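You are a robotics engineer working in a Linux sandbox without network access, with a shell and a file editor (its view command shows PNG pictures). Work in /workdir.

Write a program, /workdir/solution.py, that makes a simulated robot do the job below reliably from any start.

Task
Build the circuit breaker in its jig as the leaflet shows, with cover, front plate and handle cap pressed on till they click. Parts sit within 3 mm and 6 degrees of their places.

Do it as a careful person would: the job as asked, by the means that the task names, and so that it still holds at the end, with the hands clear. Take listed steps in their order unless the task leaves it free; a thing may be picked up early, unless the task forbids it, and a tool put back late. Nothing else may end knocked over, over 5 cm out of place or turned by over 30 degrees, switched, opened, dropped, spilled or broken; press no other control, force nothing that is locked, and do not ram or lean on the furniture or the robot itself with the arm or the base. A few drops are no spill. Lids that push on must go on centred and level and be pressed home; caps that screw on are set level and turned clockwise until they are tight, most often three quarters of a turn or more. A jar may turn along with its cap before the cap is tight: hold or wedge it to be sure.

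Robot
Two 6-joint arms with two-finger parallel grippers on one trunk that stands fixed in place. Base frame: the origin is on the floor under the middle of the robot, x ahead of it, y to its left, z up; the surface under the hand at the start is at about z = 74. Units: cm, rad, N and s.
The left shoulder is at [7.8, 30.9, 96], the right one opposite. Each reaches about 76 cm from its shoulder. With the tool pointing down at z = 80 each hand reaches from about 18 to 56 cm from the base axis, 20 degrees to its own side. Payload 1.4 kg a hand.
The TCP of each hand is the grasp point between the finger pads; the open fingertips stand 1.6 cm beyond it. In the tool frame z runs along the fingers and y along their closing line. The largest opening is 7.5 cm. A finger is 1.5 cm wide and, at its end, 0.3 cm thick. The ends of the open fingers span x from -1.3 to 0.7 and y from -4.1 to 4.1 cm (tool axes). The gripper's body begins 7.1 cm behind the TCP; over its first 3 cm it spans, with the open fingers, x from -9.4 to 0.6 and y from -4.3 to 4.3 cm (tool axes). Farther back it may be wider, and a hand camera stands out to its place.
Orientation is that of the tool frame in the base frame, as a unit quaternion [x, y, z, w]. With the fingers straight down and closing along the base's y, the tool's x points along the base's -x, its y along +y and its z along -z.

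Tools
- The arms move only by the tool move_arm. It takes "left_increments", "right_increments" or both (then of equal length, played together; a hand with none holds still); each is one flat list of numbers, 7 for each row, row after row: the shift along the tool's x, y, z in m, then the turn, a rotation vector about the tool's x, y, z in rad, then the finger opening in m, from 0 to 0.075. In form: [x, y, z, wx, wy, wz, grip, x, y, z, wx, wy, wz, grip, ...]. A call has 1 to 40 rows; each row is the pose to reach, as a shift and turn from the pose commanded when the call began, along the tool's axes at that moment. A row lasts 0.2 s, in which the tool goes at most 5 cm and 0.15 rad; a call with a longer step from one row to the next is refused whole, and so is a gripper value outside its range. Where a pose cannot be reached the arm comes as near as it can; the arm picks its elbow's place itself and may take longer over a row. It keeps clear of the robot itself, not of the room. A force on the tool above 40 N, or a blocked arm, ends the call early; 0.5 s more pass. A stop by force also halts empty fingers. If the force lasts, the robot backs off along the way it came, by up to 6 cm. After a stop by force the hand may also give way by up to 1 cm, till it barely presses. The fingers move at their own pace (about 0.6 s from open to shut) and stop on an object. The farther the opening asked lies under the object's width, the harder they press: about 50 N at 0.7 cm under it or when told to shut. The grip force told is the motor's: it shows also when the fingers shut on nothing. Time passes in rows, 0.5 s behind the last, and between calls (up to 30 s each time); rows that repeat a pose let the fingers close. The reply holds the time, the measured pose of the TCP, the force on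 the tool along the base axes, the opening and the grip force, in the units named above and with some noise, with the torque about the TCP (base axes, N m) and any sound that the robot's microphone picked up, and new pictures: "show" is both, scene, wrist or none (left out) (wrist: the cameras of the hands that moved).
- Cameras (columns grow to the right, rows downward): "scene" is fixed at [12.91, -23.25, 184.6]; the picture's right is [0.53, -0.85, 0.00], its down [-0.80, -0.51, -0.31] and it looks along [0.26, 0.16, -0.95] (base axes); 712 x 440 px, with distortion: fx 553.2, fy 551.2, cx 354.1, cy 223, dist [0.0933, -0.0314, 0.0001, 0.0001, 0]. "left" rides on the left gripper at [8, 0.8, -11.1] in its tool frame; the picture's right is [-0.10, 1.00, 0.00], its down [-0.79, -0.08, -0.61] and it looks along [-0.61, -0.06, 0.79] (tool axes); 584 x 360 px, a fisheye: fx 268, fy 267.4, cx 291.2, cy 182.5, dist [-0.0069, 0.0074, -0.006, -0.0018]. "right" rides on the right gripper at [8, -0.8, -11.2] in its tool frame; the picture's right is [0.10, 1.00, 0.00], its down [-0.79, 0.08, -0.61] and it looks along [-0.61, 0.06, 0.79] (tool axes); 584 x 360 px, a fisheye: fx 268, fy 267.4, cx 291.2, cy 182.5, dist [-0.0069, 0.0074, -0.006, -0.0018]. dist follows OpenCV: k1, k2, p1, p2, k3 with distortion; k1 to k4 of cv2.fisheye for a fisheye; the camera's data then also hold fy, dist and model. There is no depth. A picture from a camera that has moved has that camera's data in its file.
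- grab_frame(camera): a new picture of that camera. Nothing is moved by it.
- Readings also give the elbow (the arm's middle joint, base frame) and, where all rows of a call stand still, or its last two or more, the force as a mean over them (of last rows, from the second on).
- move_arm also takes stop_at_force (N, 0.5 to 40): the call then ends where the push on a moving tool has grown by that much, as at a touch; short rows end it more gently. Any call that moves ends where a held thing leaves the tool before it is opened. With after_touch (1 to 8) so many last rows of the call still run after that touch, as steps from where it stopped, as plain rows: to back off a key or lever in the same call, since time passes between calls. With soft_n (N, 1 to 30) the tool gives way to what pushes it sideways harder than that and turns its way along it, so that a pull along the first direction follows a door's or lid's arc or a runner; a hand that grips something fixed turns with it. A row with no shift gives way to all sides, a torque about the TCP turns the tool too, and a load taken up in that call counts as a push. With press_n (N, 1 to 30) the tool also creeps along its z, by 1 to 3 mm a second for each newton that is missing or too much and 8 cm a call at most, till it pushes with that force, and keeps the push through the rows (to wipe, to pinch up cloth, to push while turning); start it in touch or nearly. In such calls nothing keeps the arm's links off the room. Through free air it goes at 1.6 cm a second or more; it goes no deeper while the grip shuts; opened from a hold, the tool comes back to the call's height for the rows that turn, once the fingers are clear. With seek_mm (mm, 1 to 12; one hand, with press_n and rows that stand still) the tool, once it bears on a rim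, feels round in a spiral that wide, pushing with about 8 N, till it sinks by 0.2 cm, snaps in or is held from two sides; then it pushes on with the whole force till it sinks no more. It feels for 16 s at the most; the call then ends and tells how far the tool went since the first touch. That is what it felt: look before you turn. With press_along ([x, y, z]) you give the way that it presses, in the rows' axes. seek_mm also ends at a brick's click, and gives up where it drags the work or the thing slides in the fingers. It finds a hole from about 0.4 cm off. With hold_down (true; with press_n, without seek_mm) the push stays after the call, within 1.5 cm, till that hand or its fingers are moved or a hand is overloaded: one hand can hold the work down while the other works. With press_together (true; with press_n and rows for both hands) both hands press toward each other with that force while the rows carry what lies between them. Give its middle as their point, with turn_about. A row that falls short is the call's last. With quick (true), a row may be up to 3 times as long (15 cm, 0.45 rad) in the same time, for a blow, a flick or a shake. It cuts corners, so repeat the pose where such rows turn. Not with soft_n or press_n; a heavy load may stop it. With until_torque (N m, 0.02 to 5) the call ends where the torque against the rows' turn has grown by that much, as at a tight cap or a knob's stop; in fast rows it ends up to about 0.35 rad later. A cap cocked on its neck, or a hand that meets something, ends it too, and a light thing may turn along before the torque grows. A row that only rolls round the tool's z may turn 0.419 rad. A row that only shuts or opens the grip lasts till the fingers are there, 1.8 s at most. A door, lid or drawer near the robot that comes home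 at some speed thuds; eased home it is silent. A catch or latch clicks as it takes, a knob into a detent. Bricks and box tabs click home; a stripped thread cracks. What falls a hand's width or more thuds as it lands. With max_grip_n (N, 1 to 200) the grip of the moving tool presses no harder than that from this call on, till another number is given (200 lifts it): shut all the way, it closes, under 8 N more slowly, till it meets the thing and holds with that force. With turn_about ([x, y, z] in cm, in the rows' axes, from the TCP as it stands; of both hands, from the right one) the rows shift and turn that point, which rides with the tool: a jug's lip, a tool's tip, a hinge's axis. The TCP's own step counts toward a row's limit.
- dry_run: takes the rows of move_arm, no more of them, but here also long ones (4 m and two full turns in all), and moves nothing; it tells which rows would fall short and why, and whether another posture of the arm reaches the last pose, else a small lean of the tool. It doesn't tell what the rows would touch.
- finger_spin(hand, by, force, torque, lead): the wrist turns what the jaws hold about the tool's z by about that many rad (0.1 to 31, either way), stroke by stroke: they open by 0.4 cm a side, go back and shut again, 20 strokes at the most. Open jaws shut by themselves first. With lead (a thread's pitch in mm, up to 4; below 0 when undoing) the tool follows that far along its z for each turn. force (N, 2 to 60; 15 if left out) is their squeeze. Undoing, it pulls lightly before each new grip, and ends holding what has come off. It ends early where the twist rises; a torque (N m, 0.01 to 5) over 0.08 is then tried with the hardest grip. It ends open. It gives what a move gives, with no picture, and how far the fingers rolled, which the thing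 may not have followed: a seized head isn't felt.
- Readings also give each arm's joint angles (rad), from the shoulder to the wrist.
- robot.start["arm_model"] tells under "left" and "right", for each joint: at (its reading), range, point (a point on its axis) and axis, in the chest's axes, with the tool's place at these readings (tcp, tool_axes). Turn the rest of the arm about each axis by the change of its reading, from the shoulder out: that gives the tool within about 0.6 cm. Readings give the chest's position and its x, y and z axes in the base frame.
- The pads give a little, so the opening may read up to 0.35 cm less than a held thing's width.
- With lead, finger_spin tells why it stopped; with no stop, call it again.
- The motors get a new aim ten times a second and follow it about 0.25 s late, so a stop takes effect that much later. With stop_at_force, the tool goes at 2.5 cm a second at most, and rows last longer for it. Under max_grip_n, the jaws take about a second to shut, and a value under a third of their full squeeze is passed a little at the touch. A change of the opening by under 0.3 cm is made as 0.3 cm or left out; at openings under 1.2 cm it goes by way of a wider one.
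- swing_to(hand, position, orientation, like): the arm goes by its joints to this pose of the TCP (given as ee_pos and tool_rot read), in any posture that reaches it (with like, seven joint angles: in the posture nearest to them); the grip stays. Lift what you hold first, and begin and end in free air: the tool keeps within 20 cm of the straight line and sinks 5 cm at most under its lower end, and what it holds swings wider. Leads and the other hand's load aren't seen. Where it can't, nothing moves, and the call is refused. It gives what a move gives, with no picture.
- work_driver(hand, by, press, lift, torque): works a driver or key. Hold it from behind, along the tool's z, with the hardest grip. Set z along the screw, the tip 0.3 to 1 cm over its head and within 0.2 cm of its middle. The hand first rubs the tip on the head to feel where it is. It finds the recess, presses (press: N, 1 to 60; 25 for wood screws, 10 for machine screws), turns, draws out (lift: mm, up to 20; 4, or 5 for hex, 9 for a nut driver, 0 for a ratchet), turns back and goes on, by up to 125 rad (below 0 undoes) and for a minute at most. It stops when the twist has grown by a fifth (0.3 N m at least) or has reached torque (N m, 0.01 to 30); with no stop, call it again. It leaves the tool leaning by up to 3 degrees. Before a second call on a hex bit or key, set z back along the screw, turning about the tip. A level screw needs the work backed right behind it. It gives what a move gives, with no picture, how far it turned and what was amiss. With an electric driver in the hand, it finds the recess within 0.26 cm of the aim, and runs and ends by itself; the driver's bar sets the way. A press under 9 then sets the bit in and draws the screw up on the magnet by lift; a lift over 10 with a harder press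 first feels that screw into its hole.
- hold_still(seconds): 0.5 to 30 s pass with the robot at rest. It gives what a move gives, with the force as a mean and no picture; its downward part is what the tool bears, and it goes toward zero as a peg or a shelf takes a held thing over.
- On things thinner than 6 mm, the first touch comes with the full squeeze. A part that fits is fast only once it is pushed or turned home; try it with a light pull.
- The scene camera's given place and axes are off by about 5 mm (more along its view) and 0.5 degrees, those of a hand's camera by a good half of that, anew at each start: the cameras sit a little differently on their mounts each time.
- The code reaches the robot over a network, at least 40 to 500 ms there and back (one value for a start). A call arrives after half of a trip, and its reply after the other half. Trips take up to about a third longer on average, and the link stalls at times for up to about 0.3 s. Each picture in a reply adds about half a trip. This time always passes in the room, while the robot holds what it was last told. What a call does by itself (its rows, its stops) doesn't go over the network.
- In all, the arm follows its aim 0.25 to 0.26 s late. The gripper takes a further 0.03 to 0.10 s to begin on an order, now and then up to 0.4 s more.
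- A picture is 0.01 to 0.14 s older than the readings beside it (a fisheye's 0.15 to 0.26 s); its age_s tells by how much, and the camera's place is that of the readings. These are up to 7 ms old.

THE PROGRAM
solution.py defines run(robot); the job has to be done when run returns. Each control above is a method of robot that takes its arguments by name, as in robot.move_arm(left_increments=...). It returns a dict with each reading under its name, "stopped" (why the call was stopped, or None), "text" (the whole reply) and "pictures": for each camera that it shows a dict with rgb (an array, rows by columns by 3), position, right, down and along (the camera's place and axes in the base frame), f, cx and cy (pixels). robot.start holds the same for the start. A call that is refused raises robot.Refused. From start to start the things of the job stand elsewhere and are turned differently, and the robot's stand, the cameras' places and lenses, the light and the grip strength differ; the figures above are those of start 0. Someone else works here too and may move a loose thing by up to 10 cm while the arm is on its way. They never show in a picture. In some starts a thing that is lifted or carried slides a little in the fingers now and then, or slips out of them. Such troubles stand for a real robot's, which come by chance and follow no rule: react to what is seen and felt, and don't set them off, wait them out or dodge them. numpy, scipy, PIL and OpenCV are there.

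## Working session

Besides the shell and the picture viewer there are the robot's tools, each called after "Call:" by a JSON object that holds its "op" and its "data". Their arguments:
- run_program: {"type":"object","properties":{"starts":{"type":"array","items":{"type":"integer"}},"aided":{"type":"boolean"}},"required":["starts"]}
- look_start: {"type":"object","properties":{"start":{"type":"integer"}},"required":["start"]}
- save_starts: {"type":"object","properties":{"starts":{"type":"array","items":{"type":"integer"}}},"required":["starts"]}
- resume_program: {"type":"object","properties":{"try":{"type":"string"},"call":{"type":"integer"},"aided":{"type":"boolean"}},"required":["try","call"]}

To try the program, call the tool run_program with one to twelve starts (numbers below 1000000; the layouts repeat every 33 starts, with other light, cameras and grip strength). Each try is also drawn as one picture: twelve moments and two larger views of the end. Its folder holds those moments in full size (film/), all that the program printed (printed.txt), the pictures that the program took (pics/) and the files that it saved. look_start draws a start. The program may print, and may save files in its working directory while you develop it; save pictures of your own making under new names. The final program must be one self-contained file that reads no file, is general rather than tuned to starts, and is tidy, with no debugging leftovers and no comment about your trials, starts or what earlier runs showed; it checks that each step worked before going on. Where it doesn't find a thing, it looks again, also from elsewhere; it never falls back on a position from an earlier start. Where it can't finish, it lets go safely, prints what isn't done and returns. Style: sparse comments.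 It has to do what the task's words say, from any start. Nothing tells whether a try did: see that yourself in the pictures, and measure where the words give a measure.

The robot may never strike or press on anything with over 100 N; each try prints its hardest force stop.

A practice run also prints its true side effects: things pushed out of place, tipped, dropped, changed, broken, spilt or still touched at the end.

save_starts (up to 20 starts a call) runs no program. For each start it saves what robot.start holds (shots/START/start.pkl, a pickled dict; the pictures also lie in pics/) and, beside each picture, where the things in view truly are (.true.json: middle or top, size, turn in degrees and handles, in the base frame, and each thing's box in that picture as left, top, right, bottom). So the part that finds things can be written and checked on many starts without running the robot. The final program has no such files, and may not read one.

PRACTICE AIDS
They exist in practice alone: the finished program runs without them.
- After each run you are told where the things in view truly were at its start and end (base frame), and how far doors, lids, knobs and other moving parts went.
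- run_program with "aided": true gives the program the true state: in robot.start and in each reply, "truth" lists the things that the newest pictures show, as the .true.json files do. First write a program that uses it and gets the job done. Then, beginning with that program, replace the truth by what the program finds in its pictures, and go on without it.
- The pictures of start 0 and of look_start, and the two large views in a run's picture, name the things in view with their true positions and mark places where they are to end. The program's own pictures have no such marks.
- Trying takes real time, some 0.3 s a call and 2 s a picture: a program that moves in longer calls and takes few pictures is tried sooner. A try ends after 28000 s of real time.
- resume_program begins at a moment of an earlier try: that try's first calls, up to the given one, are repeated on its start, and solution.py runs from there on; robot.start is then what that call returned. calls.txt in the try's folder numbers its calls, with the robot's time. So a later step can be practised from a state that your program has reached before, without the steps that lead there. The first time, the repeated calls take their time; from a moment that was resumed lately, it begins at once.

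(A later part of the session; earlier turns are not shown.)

```bash
cd /workdir && cat src/l_work.py
```

```text
# ---------------------------------------------------------------- taking and putting down

def stand_off(world, plan):
    arm, tool, relief = plan.arm, plan.thing.place @ plan.grasp, world.relief()
    arm.grip = plan.opening
    top = shifted(tool, EZ * (relief.headroom(arm, tool) + 0.7))
    for back in (3, 1.5, 0):
        way = np.array([shifted(top, -tool[:3, 2] * s) for s in np.linspace(0, back, 4)])
        if arm.room(way).min() > 0 and relief.air(arm, way).min() > 0.5:
            break
    return way[-1]


def grab(world, plan):
    arm, thing = plan.arm, plan.thing
    tool, high = thing.place @ plan.grasp, np.inf
    for allowed in (0.3, 0.35, 0.5, 0.6):
        arm.stroke(tool, world.relief().headroom(arm, tool))
        off = untwist(inv(tool) @ arm.tool)
        say('   at', off[:3], np.degrees(off[3:]), arm.force)
        before, high = high, arm.tool[2, 3] - tool[2, 3]
        down = high < max(0.7, before - 0.25) and norm(arm.learn(0.7, 0.7)) < allowed
        if down or high > max(0.7, before - 0.25):
            break
    if not down:
        raise Trouble('the fingers do not get down round the %s' % thing.kind.name, thing.middle)
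    if plan.grasps is PINCHES:
        arm.lower(shifted(tool, -EZ), 1)
    arm.set_grip(0)
    say('   grip %.2f of %.2f' % (arm.opening, plan.width))
    if not max(plan.width - 0.4, plan.width / 3) < arm.opening < plan.span + 0.3:
        arm.release(plan.opening)
        raise Trouble('the fingers missed the %s' % thing.kind.name, thing.middle)
    world.things.remove(thing)
    arm.held = Held(world, arm, thing, inv(plan.shut @ twist(untwist(inv(tool) @ arm.tool) * (1, 0, 1, 0, 1, 0))))


def fetch(world, plan, wary):
    arm, thing = plan.arm, plan.thing
    near = stand_off(world, plan)
    world.travel(arm, shifted(near, EZ * 2), plan.opening)
    arm.rehearse(near)
    view = arm.picture()
    confirm(world, view, thing)
    signs = cap_signs(world, view, thing) if thing.kind is CAP else [0]
    if signs[0] < max(signs) - 0.4:
        thing.sure = False
        raise Trouble('the handle cap lies another way round')
    if wary and intruder(world, view, (thing.place @ plan.grasp)[:3, 3], 7, thing):
        raise Trouble('something stands next to the %s' % thing.kind.name, thing.middle)
    grab(world, plan)


def hand_over(world, plan):
    """Each hand comes in from its own side; the one that gives keeps still till the other has hold."""
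    giver, onward, taker = plan.arm, plan.onward, plan.onward.arm
    offered, away = plan.goal @ inv(giver.held.place), EY * 8 * np.sign(giver.chain.base[1])
    waiting = shifted(plan.goal @ onward.grasp, EZ * 6 - away)
    world.travel(giver, shifted(offered, away))
    world.drive(taker, waiting, onward.opening)
    giver.slide(offered)
    onward.thing = Thing(BARRIER, giver.tool @ giver.held.place)
    world.things.append(onward.thing)
    try:
        near = stand_off(world, onward)
        taker.slide(near)
        taker.rehearse(near)
        grab(world, onward)
    except Trouble as trouble:
        world.things.remove(onward.thing)
        taker.slide(shifted(taker.tool, EZ * 3))
        taker.slide(waiting)
        raise Trouble(str(trouble))
    giver.release(giver.opening + 1.6)
    giver.slide(giver.tool @ pose(EZ * -5), 1.5)
    giver.slide(shifted(giver.tool, away))


def let_go(world, arm, place, host=None):
    """Opens the fingers as wide as there is room for and takes the hand up. Gives the part and the pose that it was let go at."""
    held, relief = arm.held, world.relief()
    arm.relax()
    tool = arm.tool
    least = np.clip(relief.gap(tool, held.width + 0.4), 0.05, 0.35) - 0.05
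    spreads = list(itertools.takewhile(lambda s: relief.gap(tool, held.width + s + 0.4) > least, np.arange(0.3, 2, 0.2)))
    thing = Thing(held.kind, place, host, True)
    thing.home = True if not host or held.kind.clicks and arm.clicked else None
    world.things.append(thing)
    arm.release(held.width + max(spreads + [0.6]))
    arm.slide(shifted(arm.tool, EZ * (world.relief().headroom(arm, arm.tool) + 1)), 1.2)
    return thing, tool


def put_down(world, arm, goal, wary):
    held, kind = arm.held, arm.held.kind
    tool = goal @ inv(held.place)
    near = shifted(tool, EZ * (world.relief().headroom(arm, tool) + 2.5))
    world.travel(arm, shifted(near, EZ * 2))
    arm.rehearse(near)
    view = arm.picture()
    held.slid(world, view)
    middle = apply(goal, kind.shape.centre)
    if wary and intruder(world, view, middle, kind.shape.radius + 3):
        raise Trouble('the spot for the %s is not free' % kind.name, middle)
    tool = goal @ inv(held.place)
    if arm.room(tool) < -0.1 or world.relief().gap(tool, held.width) < -0.3:
        tool = shifted(near, -EZ * (apply(near @ held.place, kind.shape.points)[:, 2].min() - TABLE))
    arm.stroke(shifted(tool, -EZ * 0.6), near[2, 3] - tool[2, 3] - 1)
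    place, rest = arm.tool @ held.place, kind.rests[rest_of(kind, goal)]
    say('   down', (place - goal)[:3, 3], arm.force)
    if arm.tool[2, 3] > tool[2, 3] + 0.7:
        raise Trouble('the spot for the %s is not free' % kind.name, middle)
    level = turn(EZ, heading(place @ inv(rest))) @ rest
    let_go(world, arm, shifted(level, (apply(place, kind.balance) - apply(level, kind.balance)) * (1, 1, 0) + EZ * TABLE))
    if kind is BARRIER:
        look_again(world, middle)


def set_aside(world, arm):
    """Puts what the hand holds on a free spot of the table."""
    kind, relief = arm.held.kind, world.relief()
    rest = kind.rests[rest_of(kind, arm.tool @ arm.held.place)]
    goals = np.array([shifted(turn(EZ, a), spot) @ pose(-apply(rest, kind.shape.centre) * (1, 1, 0)) @ rest
                      for spot in free_spots(world, kind, relief) for a in range(0, 360, 15)])
    tools = goals @ inv(arm.held.place)
    cost = strain(arm, tools, 4) + np.linalg.norm(tools[:, :3, 3] - arm.tool[:3, 3], axis=1) / 30 + DICE.random(len(tools))
    put_down(world, arm, goals[np.argmin(cost + 9 * np.maximum(0.2 - relief.gap(tools, arm.opening + 1.5), 0))], False)


# ---------------------------------------------------------------- fitting a part in

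class Doubt:
    """How far a part may truly be from where it is believed to be, narrowed down by where it comes to rest."""

    SPOTS = np.array(list(itertools.product(np.arange(-0.48, 0.5, 0.04), repeat=2)))

    def __init__(self, sight, vague):
        self.errors = (DICE.standard_t(4, (3000, 3)) * 0.05 + DICE.standard_t(3, (3000, 1)) * 0.1 * sight) * vague
        self.short, self.weights = 0.4 * DICE.random(3000) ** 4, np.ones(3000)

    def passing(self, xy, play, blur):
        off = np.abs(xy[..., None, :] + self.errors[:, :2])
        return 0.9 / (1 + np.exp(np.minimum((off - play) / blur, 30))).prod(-1)

    def aim(self, gates):
        return self.SPOTS[np.argmax(self.passing(self.SPOTS, gates[:, 1:].min(0), 0.03) @ self.weights)]

    def through(self, rest, gates, lowest, highest):
        """Takes in where the part came to rest; gives the chance that it has passed these guides."""
        z, free, held_up = rest[2] + self.errors[:, 2], 1, 0.003
        for level, *play in gates:
            passes = self.passing(rest[:2], play, 0.02)
            held_up, free = held_up + free * (1 - passes) * np.exp(-0.5 * ((z - level) / 0.1) ** 2), free * passes
        down = free * np.exp(-0.5 * ((z - np.clip(z, lowest, highest + self.short)) / 0.1) ** 2)
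        self.weights, chance = self.weights * (held_up + down), self.weights @ down
        return chance / self.weights.sum()


def peck(arm, seat, top, levels):
    """Lowers the held part over its seat from level to level, till it is held up. Gives where it has got to."""
    levels = np.hstack([levels[0]] + [np.linspace(a, b, int((a - b) / 1.2) + 2)[1:] for a, b in zip(levels, levels[1:])])
    for k, z in enumerate(levels):
        tool = shifted(seat @ inv(arm.held.place), EZ * z)
        if k:
            arm.lower(tool, levels[k - 1] - z)
        else:
            arm.stroke(tool, top - z)
            arm.learn(0.3)
        off = untwist(inv(seat) @ arm.tool @ arm.held.place)
        say('   peck', off[:3], np.degrees(off[3:]), '%.2f' % z, arm.force, arm.clicked)
        if off[2] > z + 0.5:
            break
    return off[:3]


def feel_in(world, plan):
    """Brings the held part down into its seat, a little aside each time that it comes to rest on a rim."""
    arm, held, kind, relief = plan.arm, plan.arm.held, plan.thing.kind, world.relief()
    seat, doubt, arm.clicked = world.jig.place @ plan.goal, None, False
    tool = seat @ inv(held.place)
    top = max(relief.headroom(arm, tool), kind.gates[0, 0] + 0.6)
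    edge_on = kind is BARRIER or abs(tool[0, :3] @ held.sight) > 0.74
    world.travel(arm, shifted(tool, EZ * (top + 2.3)))
    arm.rehearse(shifted(tool, EZ * (top + 0.3)))

    def hover():
        arm.slide(shifted(arm.tool, EZ * (max(top + 1.5, 5.5) - (arm.tool @ held.place - seat)[2, 3])), 1.5)

    for attempt in range(24):
        moved = not doubt
        if kind is BARRIER:
            hover()
        if attempt % 3 == 1 or not doubt:
            view = arm.picture()
            seen = find_seat(world, view, kind, plan.goal)
            seat = seat @ twist(untwist(inv(seat) @ seen) / 2) if doubt else seen
            moved |= held.slid(world, view)
        if edge_on and moved and kind is not BARRIER:
            hover()
        if edge_on and moved or kind is BARRIER:
            side = side_view(world, arm, plan.goal)
            moved |= bool(side) and measure_held(world, arm, side, plan.goal, seat, 0 if moved else 0.2)
        if moved:
            tool = world.jig.place @ plan.goal @ inv(held.place)
            doubt = Doubt(held.deep * held.sight @ held.place[:3, :3], held.vague)
            drop = max(0.1 - relief.holding(tool, held.width), 0)
            if drop > max(kind.drop + 0.3, kind.gates[-1, 0] / 2) or arm.room(tool) < -0.1:
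                raise Trouble('the %s sits badly in the fingers' % kind.name)
            top = max(relief.headroom(arm, tool), kind.gates[0, 0] + 0.6)
            floor = drop - 0.3 if drop > 0.3 else -0.9
            gates = kind.gates[kind.gates[:, 0] > min(floor + 0.25, kind.gates[0, 0] - 0.01)]
        aim = doubt.aim(gates)
        rest = peck(arm, seat @ pose((*aim, 0)), top, sorted({max(z - 0.9, floor) for z in (*gates[:, 0], 0)}, reverse=True))
        chance = doubt.through(rest + (*aim, 0), gates, -9 if drop else 0, max(drop, 0.3 * kind.clicks))
        say('   aim', aim, 'through %.2f drop %.2f' % (chance, drop))
        if chance > max(0.9 - 0.1 * attempt, 0.5) or arm.clicked and kind.clicks:
            return
    raise Trouble('the %s does not go in' % kind.name)


def push(world, arm, tool, width, forces):
    """Presses with the fingertips on the top of a part, over where they held it."""
    opening, back = arm.grip, arm.tool
    arm.set_grip(width - 1.1)
    arm.stroke(shifted(tool, -EZ * (world.relief().gap(tool, arm.grip) + 0.4)), 2.4)
    arm.press(apply(arm.tool, (0.1, 0, 1.6)), forces)
    arm.slide(back, 1.2)
    arm.set_grip(opening)


def take_back(world, plan, thing, place, grasp):
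    """Takes hold again of a part that lies askew in its seat."""
    again = copy.copy(plan)
    again.thing, again.opening, again.grasp, again.shut = thing, plan.arm.grip, grasp, grasp
    seat, thing.local = thing.local, place
    try:
        grab(world, again)
    finally:
        thing.local = seat


def settle(world, plan, thing, tool, fussy):
    """Sees to it that a part which was let go at that pose is home."""
    arm, kind, back, opening = plan.arm, thing.kind, plan.arm.tool, plan.arm.grip
    for pushes in range(3):
        home, place = sits(world, arm, thing)
        if home and not kind.clicks:
            thing.local = place
            return
        say('   DOES NOT SIT')
        off = np.full(6, 9) if place is None else np.abs(untwist(inv(thing.local) @ place))
        if (off > (1.2, 1.2, 3, 0.3, 0.3, 0.3)).any():
            raise Trouble('the %s is not in its place' % kind.name)
        if norm(arm.tool - back) > 1:
            world.travel(arm, shifted(back, EZ * 2), opening)
            arm.slide(back)
        if pushes == 2 or off[:2].max() > 0.5:
            break
        push(world, arm, tool, plan.width, FIRM if kind.clicks else (8,))
        if kind.clicks and arm.clicked:
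            return
    if fussy:
        take_back(world, plan, thing, place, inv(thing.place) @ tool)
        raise Trouble('the %s does not sit right' % kind.name)
    world.doubts.append('the %s may not be home' % kind.name)


def insert(world, plan, fussy):
    arm, held, kind, seat = plan.arm, plan.arm.held, plan.thing.kind, world.jig.place @ plan.goal
    try:
        feel_in(world, plan)
    except Trouble:
        if not arm.held and norm((arm.tool @ held.place - seat)[:2, 3]) < 4:
            world.things.append(Thing(kind, plan.goal, world.jig, True))
            world.things[-1].home = None
        raise
    if kind.clicks and not arm.clicked:
        arm.press(apply(arm.tool @ held.place, kind.shape.centre), FIRM)
        if not arm.clicked and norm((arm.tool @ held.place - seat)[:3, 3]) > 0.8:
            raise Trouble('the %s does not click' % kind.name)
    say('   end', untwist(inv(seat) @ arm.tool @ held.place)[:3])
    thing, tool = let_go(world, arm, plan.goal, world.jig)
    if not thing.home:
        settle(world, plan, thing, tool, fussy)
        thing.home = True


def empty_hands(world):
    for arm in world.arms:
        if arm.held:
            set_aside(world, arm)


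def next_move(world, kind, seat):
    things = [t for t in world.all(kind) if t.host is not world.jig]
    if not things:
        look_everywhere(world)
        raise Trouble('no %s is to be seen' % kind.name)
    for thing in things:
        if not thing.sure:
            examine(world, thing)
    return plan_move(world, things, seat)


def carry_out(world, plan, troubles):
    """Does what is left to do of a plan."""
    if not any(arm.held for arm in world.arms):
        fetch(world, plan, troubles < 2)
    if plan.onward and plan.arm.held:
        hand_over(world, plan)
    plan = plan.onward or plan
    if plan.drop is None:
        put_down(world, plan.arm, plan.goal, troubles < 2)
    else:
        insert(world, plan, troubles < 6)
        if plan.thing.kind in ORDER[:ORDER.index(COVER)]:
            check_neighbours(world, plan.arm)


def put_right(world):
    """Looks after the parts in the jig that may not be home, and takes out one that is not. Gives that move."""
    for thing in [t for t in world.things if t.home is None]:
        recheck(world, thing)
    for thing in [t for t in world.things if not t.home]:
        plan = relay(world, thing, rest=rest_of(thing.kind, thing.place))
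        if np.isinf(plan.cost):
            raise Trouble('the %s lies askew in the jig, out of reach of the fingers' % thing.kind.name)
        thing.home = None
        return plan


def advance(world):
    """Brings the next part to its seat, by way of other spots on the table where need be."""
    troubles, spot, plan, left = 0, None, None, len(open_steps(world))
    for _ in range(18):
        try:
            if spot is not None:
                look_again(world, spot)
                spot = None
            mark(world, troubles)
            if not any(arm.held and arm.held.kind is BARRIER and arm.held.troubles < 2 for arm in world.arms):
                plan = None
                empty_hands(world)
                world.solve(1)
                plan = put_right(world)
                if not plan and len(open_steps(world)) < left:
                    return
                plan = plan or next_move(world, *open_steps(world)[0])
            say(plan.thing.kind.name, (plan.onward or plan).goal[:3, 3], describe(world, plan))
            carry_out(world, plan, troubles)
        except Trouble as trouble:
            say('TROUBLE', trouble)
            troubles, spot = troubles + 1, trouble.spot
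            if troubles > 8:
                raise
            if plan:
                plan.shun()
            for arm in world.arms:
                if arm.held:
                    arm.held.troubles += 1
    raise Trouble('a part cannot be brought to its place')


def clear_away(world):
    for _ in range(4):
        try:
            empty_hands(world)
            for arm in world.arms:
                world.park(arm)
            return
        except Trouble as trouble:
            print('While clearing away:', trouble)


def open_steps(world):
    return [(kind, seat) for kind in ORDER for seat in kind.seats if not world.all(JIG) or not world.occupant(kind, seat)]


def run(robot):
    world = World(robot)
    try:
        take_stock(world)
        while open_steps(world):
            advance(world)
    except Trouble as trouble:
        print('Stopped: %s. Not fitted: %s.' % (trouble, ', '.join(kind.name for kind, _ in open_steps(world))))
    clear_away(world)
    if world.doubts:
        print('Not sure: %s.' % '; '.join(world.doubts))
    elif not open_steps(world):
        print('The circuit breaker is built.')
```

```bash
cd /workdir && cat src/j_plan.py
```

```text
# ---------------------------------------------------------------- planning a move

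PAD = np.array([(x, 0, z) for z in np.arange(1.58, -0.8, -0.1) for x in np.arange(0.55, finger_at(z)[1], -0.1)])
LEANS = [*range(-180, 180, 10), -45, -35, 35, 45]
SPREADS = (0.3, 0.9, 1.5, 2.2)
BENCH = pose((50, 0, TABLE + 20))
DICE = np.random.default_rng(0)


class Grasps:
    """The ways to hold a kind of part: the tool's poses in the part's frame, before and after the fingers shut.

    Askew they reach farther: as they shut they turn the part into line, or tilt a barrier in its slot.
    """

    def __init__(self, kind, askew, rest):
        found, self.kind = [], kind
        for n, (axes, reluctance, *bounds) in enumerate(kind.holds):
            lo, hi = np.reshape(bounds, (3, 2)).T
            for axis, lean, flip in itertools.product(map('xyz'.index, axes), LEANS, (0, 180)):
                tool = turn(EZ, 90 * (axis == 0)) @ turn(EX, 90 * (axis == 2)) @ turn(EY, lean) @ DOWN @ turn(EZ, flip)
                ticks = [np.linspace(a, b, 2 * int((b - a) / 1.2) + 3) for a, b in zip(lo, hi)]
                ticks[2], ticks[axis] = np.arange(hi[2] - 0.1, lo[2], -0.2), [(lo[axis] + hi[axis]) / 2]
                tips = np.array(list(itertools.product(*ticks)))
                tools = shifted(np.tile(tool, (len(tips), 1, 1)), tips - 1.63 * tool[:3, 2])
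                pads = apply(tools, PAD)
                on = ((pads > lo) & (pads < hi)).all(2)
                area = on.sum(1) * 0.01 + 1e-9
                middle = (pads * on[..., None]).sum(1) * 0.01 / area[:, None]
                cost = reluctance + 1.2 / area + 0.3 * np.linalg.norm((middle - kind.balance)[:, :2], axis=1)
                width, across = (hi - lo)[[axis, 1 - axis]]
                span = width + min(across, 3) * abs(np.sin(np.radians(askew)))
                for i in np.flatnonzero((area > 0.7) & (on[:, -len(PAD) // 8:].mean(1) < 0.2)):
                    about, pivot = (EX, pose(EZ * 0.75)) if kind is BARRIER else (kind.rests[rest][2, :3], pose(middle[i]))
                    slanted = pivot @ turn(about, askew) @ inv(pivot) @ tools[i]
                    found.append((slanted, tools[i], width, span, cost[i] + abs(askew) / 10, hash((n, axis, lean, flip))))
        self.poses, self.shut, self.width, self.span, self.cost, self.family = map(np.array, zip(*found))

    @functools.lru_cache(None)
    def lying(self, rest):
        """How much wider than the part the fingers may open round it as it lies (0: they don't fit), and the gap under them."""
        place = BENCH @ self.kind.rests[rest]
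        relief, tools, (spread, gap) = Relief([(self.kind.shape, place, 0)]), place @ self.poses, np.zeros((2, len(self.cost)))
        i = np.flatnonzero((tools[:, 2, 2] < -0.3) & (np.abs(tools[:, 2, 1]) < 0.2))
        gap[i] = relief.gap(tools[i], np.minimum(self.span[i] + SPREADS[0] + 0.2, OPEN))
        i = np.flatnonzero(gap > 0.2)
        for more in SPREADS[1:]:
            i = i[relief.gap(tools[i], np.minimum(self.span[i] + more + 0.2, OPEN)) > 0.2]
            spread[i] = more
        return spread, gap

    def usable(self, rest):
        return self.lying(rest)[0] > 0

    def fitting(self, place, relief, i):
        """For the grasps i of a part that lies there: the cost of how tight it is, and the opening to come with."""
        tools, (own, gap) = place @ self.poses[i], self.lying(rest_of(self.kind, place))
        spread, left = np.zeros(len(i)), np.flatnonzero(own[i] > 0)
        for more in SPREADS:
            left = left[(own[i[left]] >= more) & (relief.gap(tools[left], np.minimum(self.span[i[left]] + more, OPEN)) > 0.2)]
            spread[left] = more
        cost = np.where(spread > 0.5, 0.5 / np.maximum(spread, 0.5) ** 2, np.inf) + 2 * np.maximum(0.6 - gap[i], 0)
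        return cost, np.minimum(self.span[i] + spread, OPEN)

    def leaders(self, cost, each=1):
        """The cheapest grasps of each family."""
        order = np.argsort(cost)[:np.isfinite(cost).sum()]
        return np.array([i for f in np.unique(self.family[order]) for i in order[self.family[order] == f][:each]], int)


class Pinches(Grasps):
    """The ways to take up a barrier that lies flat: by its edges, with the fingertips on the table."""

    def __init__(self):
        ways = itertools.product((0.7, 1.3), (-90, 90), (0, 15, -15, 30, -30), (0, 180))
        self.poses = np.array([pose(EZ * z) @ turn(EX, side + lean) @ turn(EZ, 90) @ DOWN @ turn(EZ, flip) @ pose(EZ * -1.5)
                               for z, side, lean, flip in ways])
        self.kind, self.shut, self.family, self.cost = BARRIER, self.poses, np.arange(len(self.poses)), np.zeros(len(self.poses))
        self.width = self.span = self.cost + 2 * BARRIER.shape.hi[0]

    def lying(self, rest):
        return 1.5 * ((BARRIER.rests[rest] @ self.poses)[:, 2, 2] < -0.5), np.ones(len(self.poses))

    def fitting(self, place, relief, i):
        return super().fitting(shifted(place, EZ * 0.6), relief, i)


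known_grasps, PINCHES = functools.lru_cache(None)(Grasps), Pinches()


def grasps_of(kind):
    return known_grasps(kind, 0, 0)


def ways_to_take(thing, askew):
    return PINCHES if lies_flat(thing) else known_grasps(thing.kind, askew, rest_of(thing.kind, thing.place) if askew else 0)


def lies_flat(thing):
    return thing.kind is BARRIER and tilt(thing.place) > 45


def rest_of(kind, place):
    return int(np.argmax([rest[2, :3] @ place[2, :3] for rest in kind.rests]))


def strain(arm, tools, rise, fussy=1.0):
    """What it costs to work at these poses and up to that far over them. A stretched arm is unsteady."""
    low, high, lean = arm.aim(tools), arm.aim(shifted(tools, EZ * rise)), tilt(tools @ DOWN)
    room = np.minimum(arm.chain.room(low), arm.chain.room(high))
    awkward = (lean / 45) ** 2 + (lean / 60) ** 6 + 8 * np.maximum(0.8 - np.minimum(low, high)[..., 2], 0) ** 2
    return np.where(room > 0.03, fussy * awkward + 0.03 / np.maximum(room, 0.03), np.inf)


class Plan:
    """One move of a part with one hand: to its seat (goal in the jig, with a drop), to the table or to the other hand (onward)."""

    def __init__(self, cost, thing, arm=None, grasps=None, i=0, opening=0, goal=None, drop=None, onward=None):
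        self.cost, self.thing, self.arm, self.opening = cost, thing, arm, opening
        self.goal, self.drop, self.onward = goal, drop, onward
        if grasps:
            self.grasp, self.shut, self.width, self.span = grasps.poses[i], grasps.shut[i], grasps.width[i], grasps.span[i]
            self.grasps, self.family = grasps, grasps.family[i]

    def shun(self):
        self.grasps.cost[self.grasps.family == self.family] += 0.6


def cheapest(plans):
    return min(plans, key=lambda plan: plan.cost)


def seatings(world, kind, seat):
    """For each arm and each way round: (arm, goal, cost of each grasp, how far each must let the part drop)."""
    grasps, relief, found = grasps_of(kind), world.relief(), []
    for goal, arm in itertools.product(seat @ np.array(kind.turns), world.arms):
        tools = world.jig.place @ goal @ grasps.poses
        cost, drop = np.full((2, len(tools)), np.inf)
        i = np.flatnonzero(grasps.usable(0))
        cost[i] = grasps.cost[i] + strain(arm, tools[i], kind.gates[0, 0] + 3, 5 if kind.clicks else 2)
        i = i[np.isfinite(cost[i])]
        drop[i] = np.maximum(0.15 - relief.holding(tools[i], grasps.width[i]), 0)
        cost[drop > kind.drop + 0.15] = np.inf
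        i = np.flatnonzero(np.isfinite(cost))
        worst = np.minimum(*[relief.holding(tools[i] @ pose(EX * s), grasps.width[i]) for s in (-0.25, 0.25)])
        cost[i] += 2 * np.clip(0.4 - worst - kind.drop, 0, 0.6) + drop[i] + 12 * np.maximum(drop[i] - kind.drop, 0)
        found.append((arm, goal, cost, drop))
    return found


def takings(world, thing, grasps, relief):
    """The cost of each grasp for each arm where the thing lies, and the openings."""
    i = np.flatnonzero(grasps.usable(rest_of(thing.kind, thing.place)))
    cost, opening = np.full((2, len(grasps.cost)), np.inf), np.zeros(len(grasps.cost))
    cost[:, i] = [strain(arm, thing.place @ grasps.poses[i], 2.5) for arm in world.arms]
    i = np.flatnonzero(np.isfinite(cost).any(0))
    tight, opening[i] = grasps.fitting(thing.place, relief, i)
    cost[:, i] += tight
    return dict(zip(world.arms, cost)), opening


def direct(world, thing, seated, askew=0):
    grasps, plans = grasps_of(thing.kind) if lies_flat(thing) else ways_to_take(thing, askew), []
    taken, opening = takings(world, thing, grasps, world.relief([thing]))
    for arm, goal, cost, drop in seated:
        i = np.argmin(cost + taken[arm])
        plans.append(Plan(cost[i] + taken[arm][i] + abs(askew) / 5, thing, arm, grasps, i, opening[i], goal, drop[i]))
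    return cheapest(plans)


def free_spots(world, kind, relief):
    bare = relief.over(GROUND[..., None, :], relief.fine) >= 0
    clear = np.minimum(cv2.distanceTransform(bare.astype(np.uint8), cv2.DIST_L2, 3) * CELL, world.inland - 1)
    x, y, _ = np.moveaxis(GROUND, -1, 0)
    merit = np.minimum(clear - norm(np.ptp(kind.shape.points, axis=0)[:2]) / 2, 4) - np.hypot(x - 40, y / 2) / 50
    merit[(x < 25) | (x > 58) | (np.abs(y) > 45)], spots = -9, []
    while len(spots) < 16 and merit.max() > 0.6:
        spots.append(GROUND.reshape(-1, 3)[merit.argmax()])
        merit[np.linalg.norm(GROUND - spots[-1], axis=2) < 8] = -9
    return spots


def relay(world, thing, seated=(), rest=0, askew=0, skip=()):
    """The best move to a free spot on the table; with seated, the first of the two that bring the part to its seat."""
    kind, relief = thing.kind, world.relief([thing, *skip])
    grasps, lying = ways_to_take(thing, askew), kind.rests[rest]
    taken, opening = takings(world, thing, grasps, relief)
    over = np.cross(lying[:3, :3] @ thing.place[2, :3], EZ)  # a part that is turned over is left to fall the last bit
    tipped = pose(r=rot(over * 0.25)) @ lying
    tipped = shifted(tipped, -EZ * apply(tipped, kind.shape.points)[:, 2].min())
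    spots = np.array([shifted(turn(EZ, a), spot) @ pose(-apply(lying, kind.shape.centre) * (1, 1, 0))
                      for spot in free_spots(world, kind, relief) for a in range(0, 360, 15)]).reshape(-1, 4, 4)

    def legs(ways, options, posture, each):
        found = [(arm, ways.leaders(np.where(ways.usable(rest), cost, np.inf), each), cost) for arm, cost in options]
        return [(arm, ways, posture, i, cost[i] + strain(arm, spots[:, None] @ posture @ ways.shut[i], 2.5))
                for arm, i, cost in found if len(i)]

    def checked(found, k):
        results = []
        for arm, ways, posture, i, cost in found:
            few = np.argsort(cost[k])[:8]
            total = cost[k, few] + ways.fitting(spots[k] @ posture, relief, i[few])[0]
            results.append((total.min(), arm, i[few[total.argmin()]]))
        return min(results, key=lambda r: r[0])

    best = Plan(np.inf, thing)
    first = len(spots) and legs(grasps, [(arm, cost + grasps.cost) for arm, cost in taken.items()], tipped, 2)
    second = first and legs(grasps_of(kind), [(arm, cost) for arm, _, cost, _ in seated], lying, 1)
    if not first or seated and not second:
        return best
    far = np.linalg.norm(spots[:, :3, 3] - thing.place[:3, 3], axis=1)
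    extra = 1 + (far / 100 if seated else DICE.random(len(spots)) + 9 * (far < 8))
    bound = extra + 0.5 * np.min([leg[-1].min(1) for leg in first], 0) + np.min([leg[-1].min(1) for leg in second] or [0], 0)
    for k in np.argsort(bound)[:60]:
        if bound[k] < best.cost:
            cost, arm, i = checked(first, k)
            total = extra[k] + 0.5 * cost + (checked(second, k)[0] if seated else 0)
            if total < best.cost:
                best = Plan(total, thing, arm, grasps, i, opening[i], spots[k] @ tipped)
    return best


def detour(world, thing, seated, askew):
    """A move to a spot from where the part can be brought to its seat in two more; else one that rights it a little."""
    kind, best = thing.kind, Plan(np.inf, thing)
    rests = [k for k in np.argsort([-rest[2, 2] for rest in kind.rests]) if kind.rests[k][2, 2] > thing.place[2, 2] - 0.1]
    for rest in rests:
        for _ in range(6):
            plan = relay(world, thing, rest=rest, askew=askew)
            if np.isinf(plan.cost):
                break
            onward = relay(world, Thing(kind, plan.goal), seated, skip=[thing]).cost
            plan.cost += min(onward, 20 - 3 * kind.rests[rest][2, 2] - norm((plan.goal - thing.place)[2, :3]))
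            best = cheapest([best, plan])
            if best.cost < 6:
                return best
    return best


def extent(tools, opening, way):
    """How far along that way the hand takes up room at each of these poses."""
    own = way @ tools[:, :3, :3]
    return tools[:, :3, 3] @ way + np.maximum((own @ HAND_POINTS.T).max(1) + 1.2, (own @ finger_points(opening).T).max(1) + 0.5)


def passing(world, thing, askew, taker, goal, cost, drop):
    """The best move of a barrier to the other hand, with a plane between the two hands."""
    giver, relief, best, flat = world.other(taker), world.relief([thing]), Plan(np.inf, thing), lies_flat(thing)
    first, second = ways_to_take(thing, askew), grasps_of(BARRIER)
    taken, opening = takings(world, thing, first, relief)
    i, j = np.flatnonzero(np.isfinite(taken[giver])), np.flatnonzero(np.isfinite(cost))
    meetings = list(itertools.product((30, 38, 46), (-7, 0, 7), range(-90, 91, 30) if flat else (-25, 0, 25)))
    for bearing in range(0, 360, 90) if len(i) and len(j) else ():
        ways = [(turn(EZ, bearing) @ turn(EY, -rise))[:3, 0] for rise in (0, 8, 16, 30, 40, 45)]
        ends = np.array([extent(first.shut[i], opening[i].max(), way) for way in ways]) - 0.8 * flat
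        begins = np.array([-extent(second.poses[j], 2.5, -way) for way in ways])
        borders = np.arange(-2, 7, 0.2)[:, None, None]
        for x, y, yaw in meetings if (ends.min(1) < begins.max(1)).any() else ():
            place = pose((x, y, TABLE + 13)) @ turn(EZ, yaw - bearing - 90 * np.sign(giver.chain.base[1]))
            offered = place @ first.shut[i]
            giving = (first.cost + taken[giver])[i] + strain(giver, offered, 1, 0.2)
            giving[relief.over(apply(offered, HAND_POINTS[::3]), relief.wide) < 2] = np.inf
            giving = np.where(ends < borders, giving, np.inf).reshape(-1, len(i))
            taking = np.where(begins > borders, cost[j] + strain(taker, place @ second.poses[j], 6, 0.3), np.inf).reshape(-1, len(j))
            totals = 2 + abs(yaw) / 100 + giving.min(1) + taking.min(1)
            k = totals.argmin()
            if totals[k] < best.cost:
                a, b = i[giving[k].argmin()], j[taking[k].argmin()]
                onward = Plan(0, thing, taker, second, b, 2.5, goal, drop[b])
                best = Plan(totals[k], thing, giver, first, a, opening[a], place, onward=onward)
    return best


def by_stages(world, things, seated, best):
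    """Tries the ways over other spots on the table, and moving a neighbour away, while the best plan is poor."""
    for askew, enough in ((0, 3.2), (15, 7), (-15, 7), (30, 12), (-30, 12)):
        if best.cost > enough:
            best = cheapest([best] + [relay(world, thing, seated, 0, askew) for thing in things])
    for thing in things:
        for askew, enough in ((0, 7), (15, 30), (-15, 30), (30, 30), (-30, 30)):
            if best.cost > enough:
                best = cheapest([best, detour(world, thing, seated, askew)])
        others = [t for t in world.loose() if t is not thing and norm(t.middle - thing.middle) < 20]
        for other in sorted(others, key=lambda t: norm(t.middle - thing.middle)):
            if np.isinf(best.cost) and any(np.isfinite(relay(world, thing, seated, 0, a, [other]).cost) for a in (0, 15, -15)):
                best = relay(world, other, rest=rest_of(other.kind, other.place))
    return best


def by_hands(world, things, seated, best, seat):
    """A barrier does not stand on the table: it changes hands in the air, or comes over from the slot beside its seat."""
    for askew, enough in ((0, 7), (4, 13), (-4, 13), (7, 20), (-7, 20)):
        if best.cost > enough:
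            best = cheapest([best] + [direct(world, thing, seated, askew) for thing in things])
        if best.cost > enough:
            best = cheapest([best] + [passing(world, thing, askew, *seating) for thing in things for seating in seated])
    beside = world.occupant(BARRIER, shifted(seat, EY * POLE))
    if beside and np.isinf(best.cost):
        best = direct(world, beside, seated)
    for thing in filter(lies_flat, things):
        if np.isinf(best.cost):
            best = relay(world, thing, rest=rest_of(BARRIER, thing.place))
    return best


def plan_move(world, things, seat):
    """The next move that brings one of these parts nearer to the seat."""
    seated = seatings(world, things[0].kind, seat)
    if not np.isfinite([cost for _, _, cost, _ in seated]).any():
        raise Trouble('its place cannot be reached')
    best = cheapest(direct(world, thing, seated) for thing in things)
    best = by_hands(world, things, seated, best, seat) if things[0].kind is BARRIER else by_stages(world, things, seated, best)
    if np.isinf(best.cost):
        raise Trouble('it cannot be taken hold of where it lies', things[0].middle)
    return best
```

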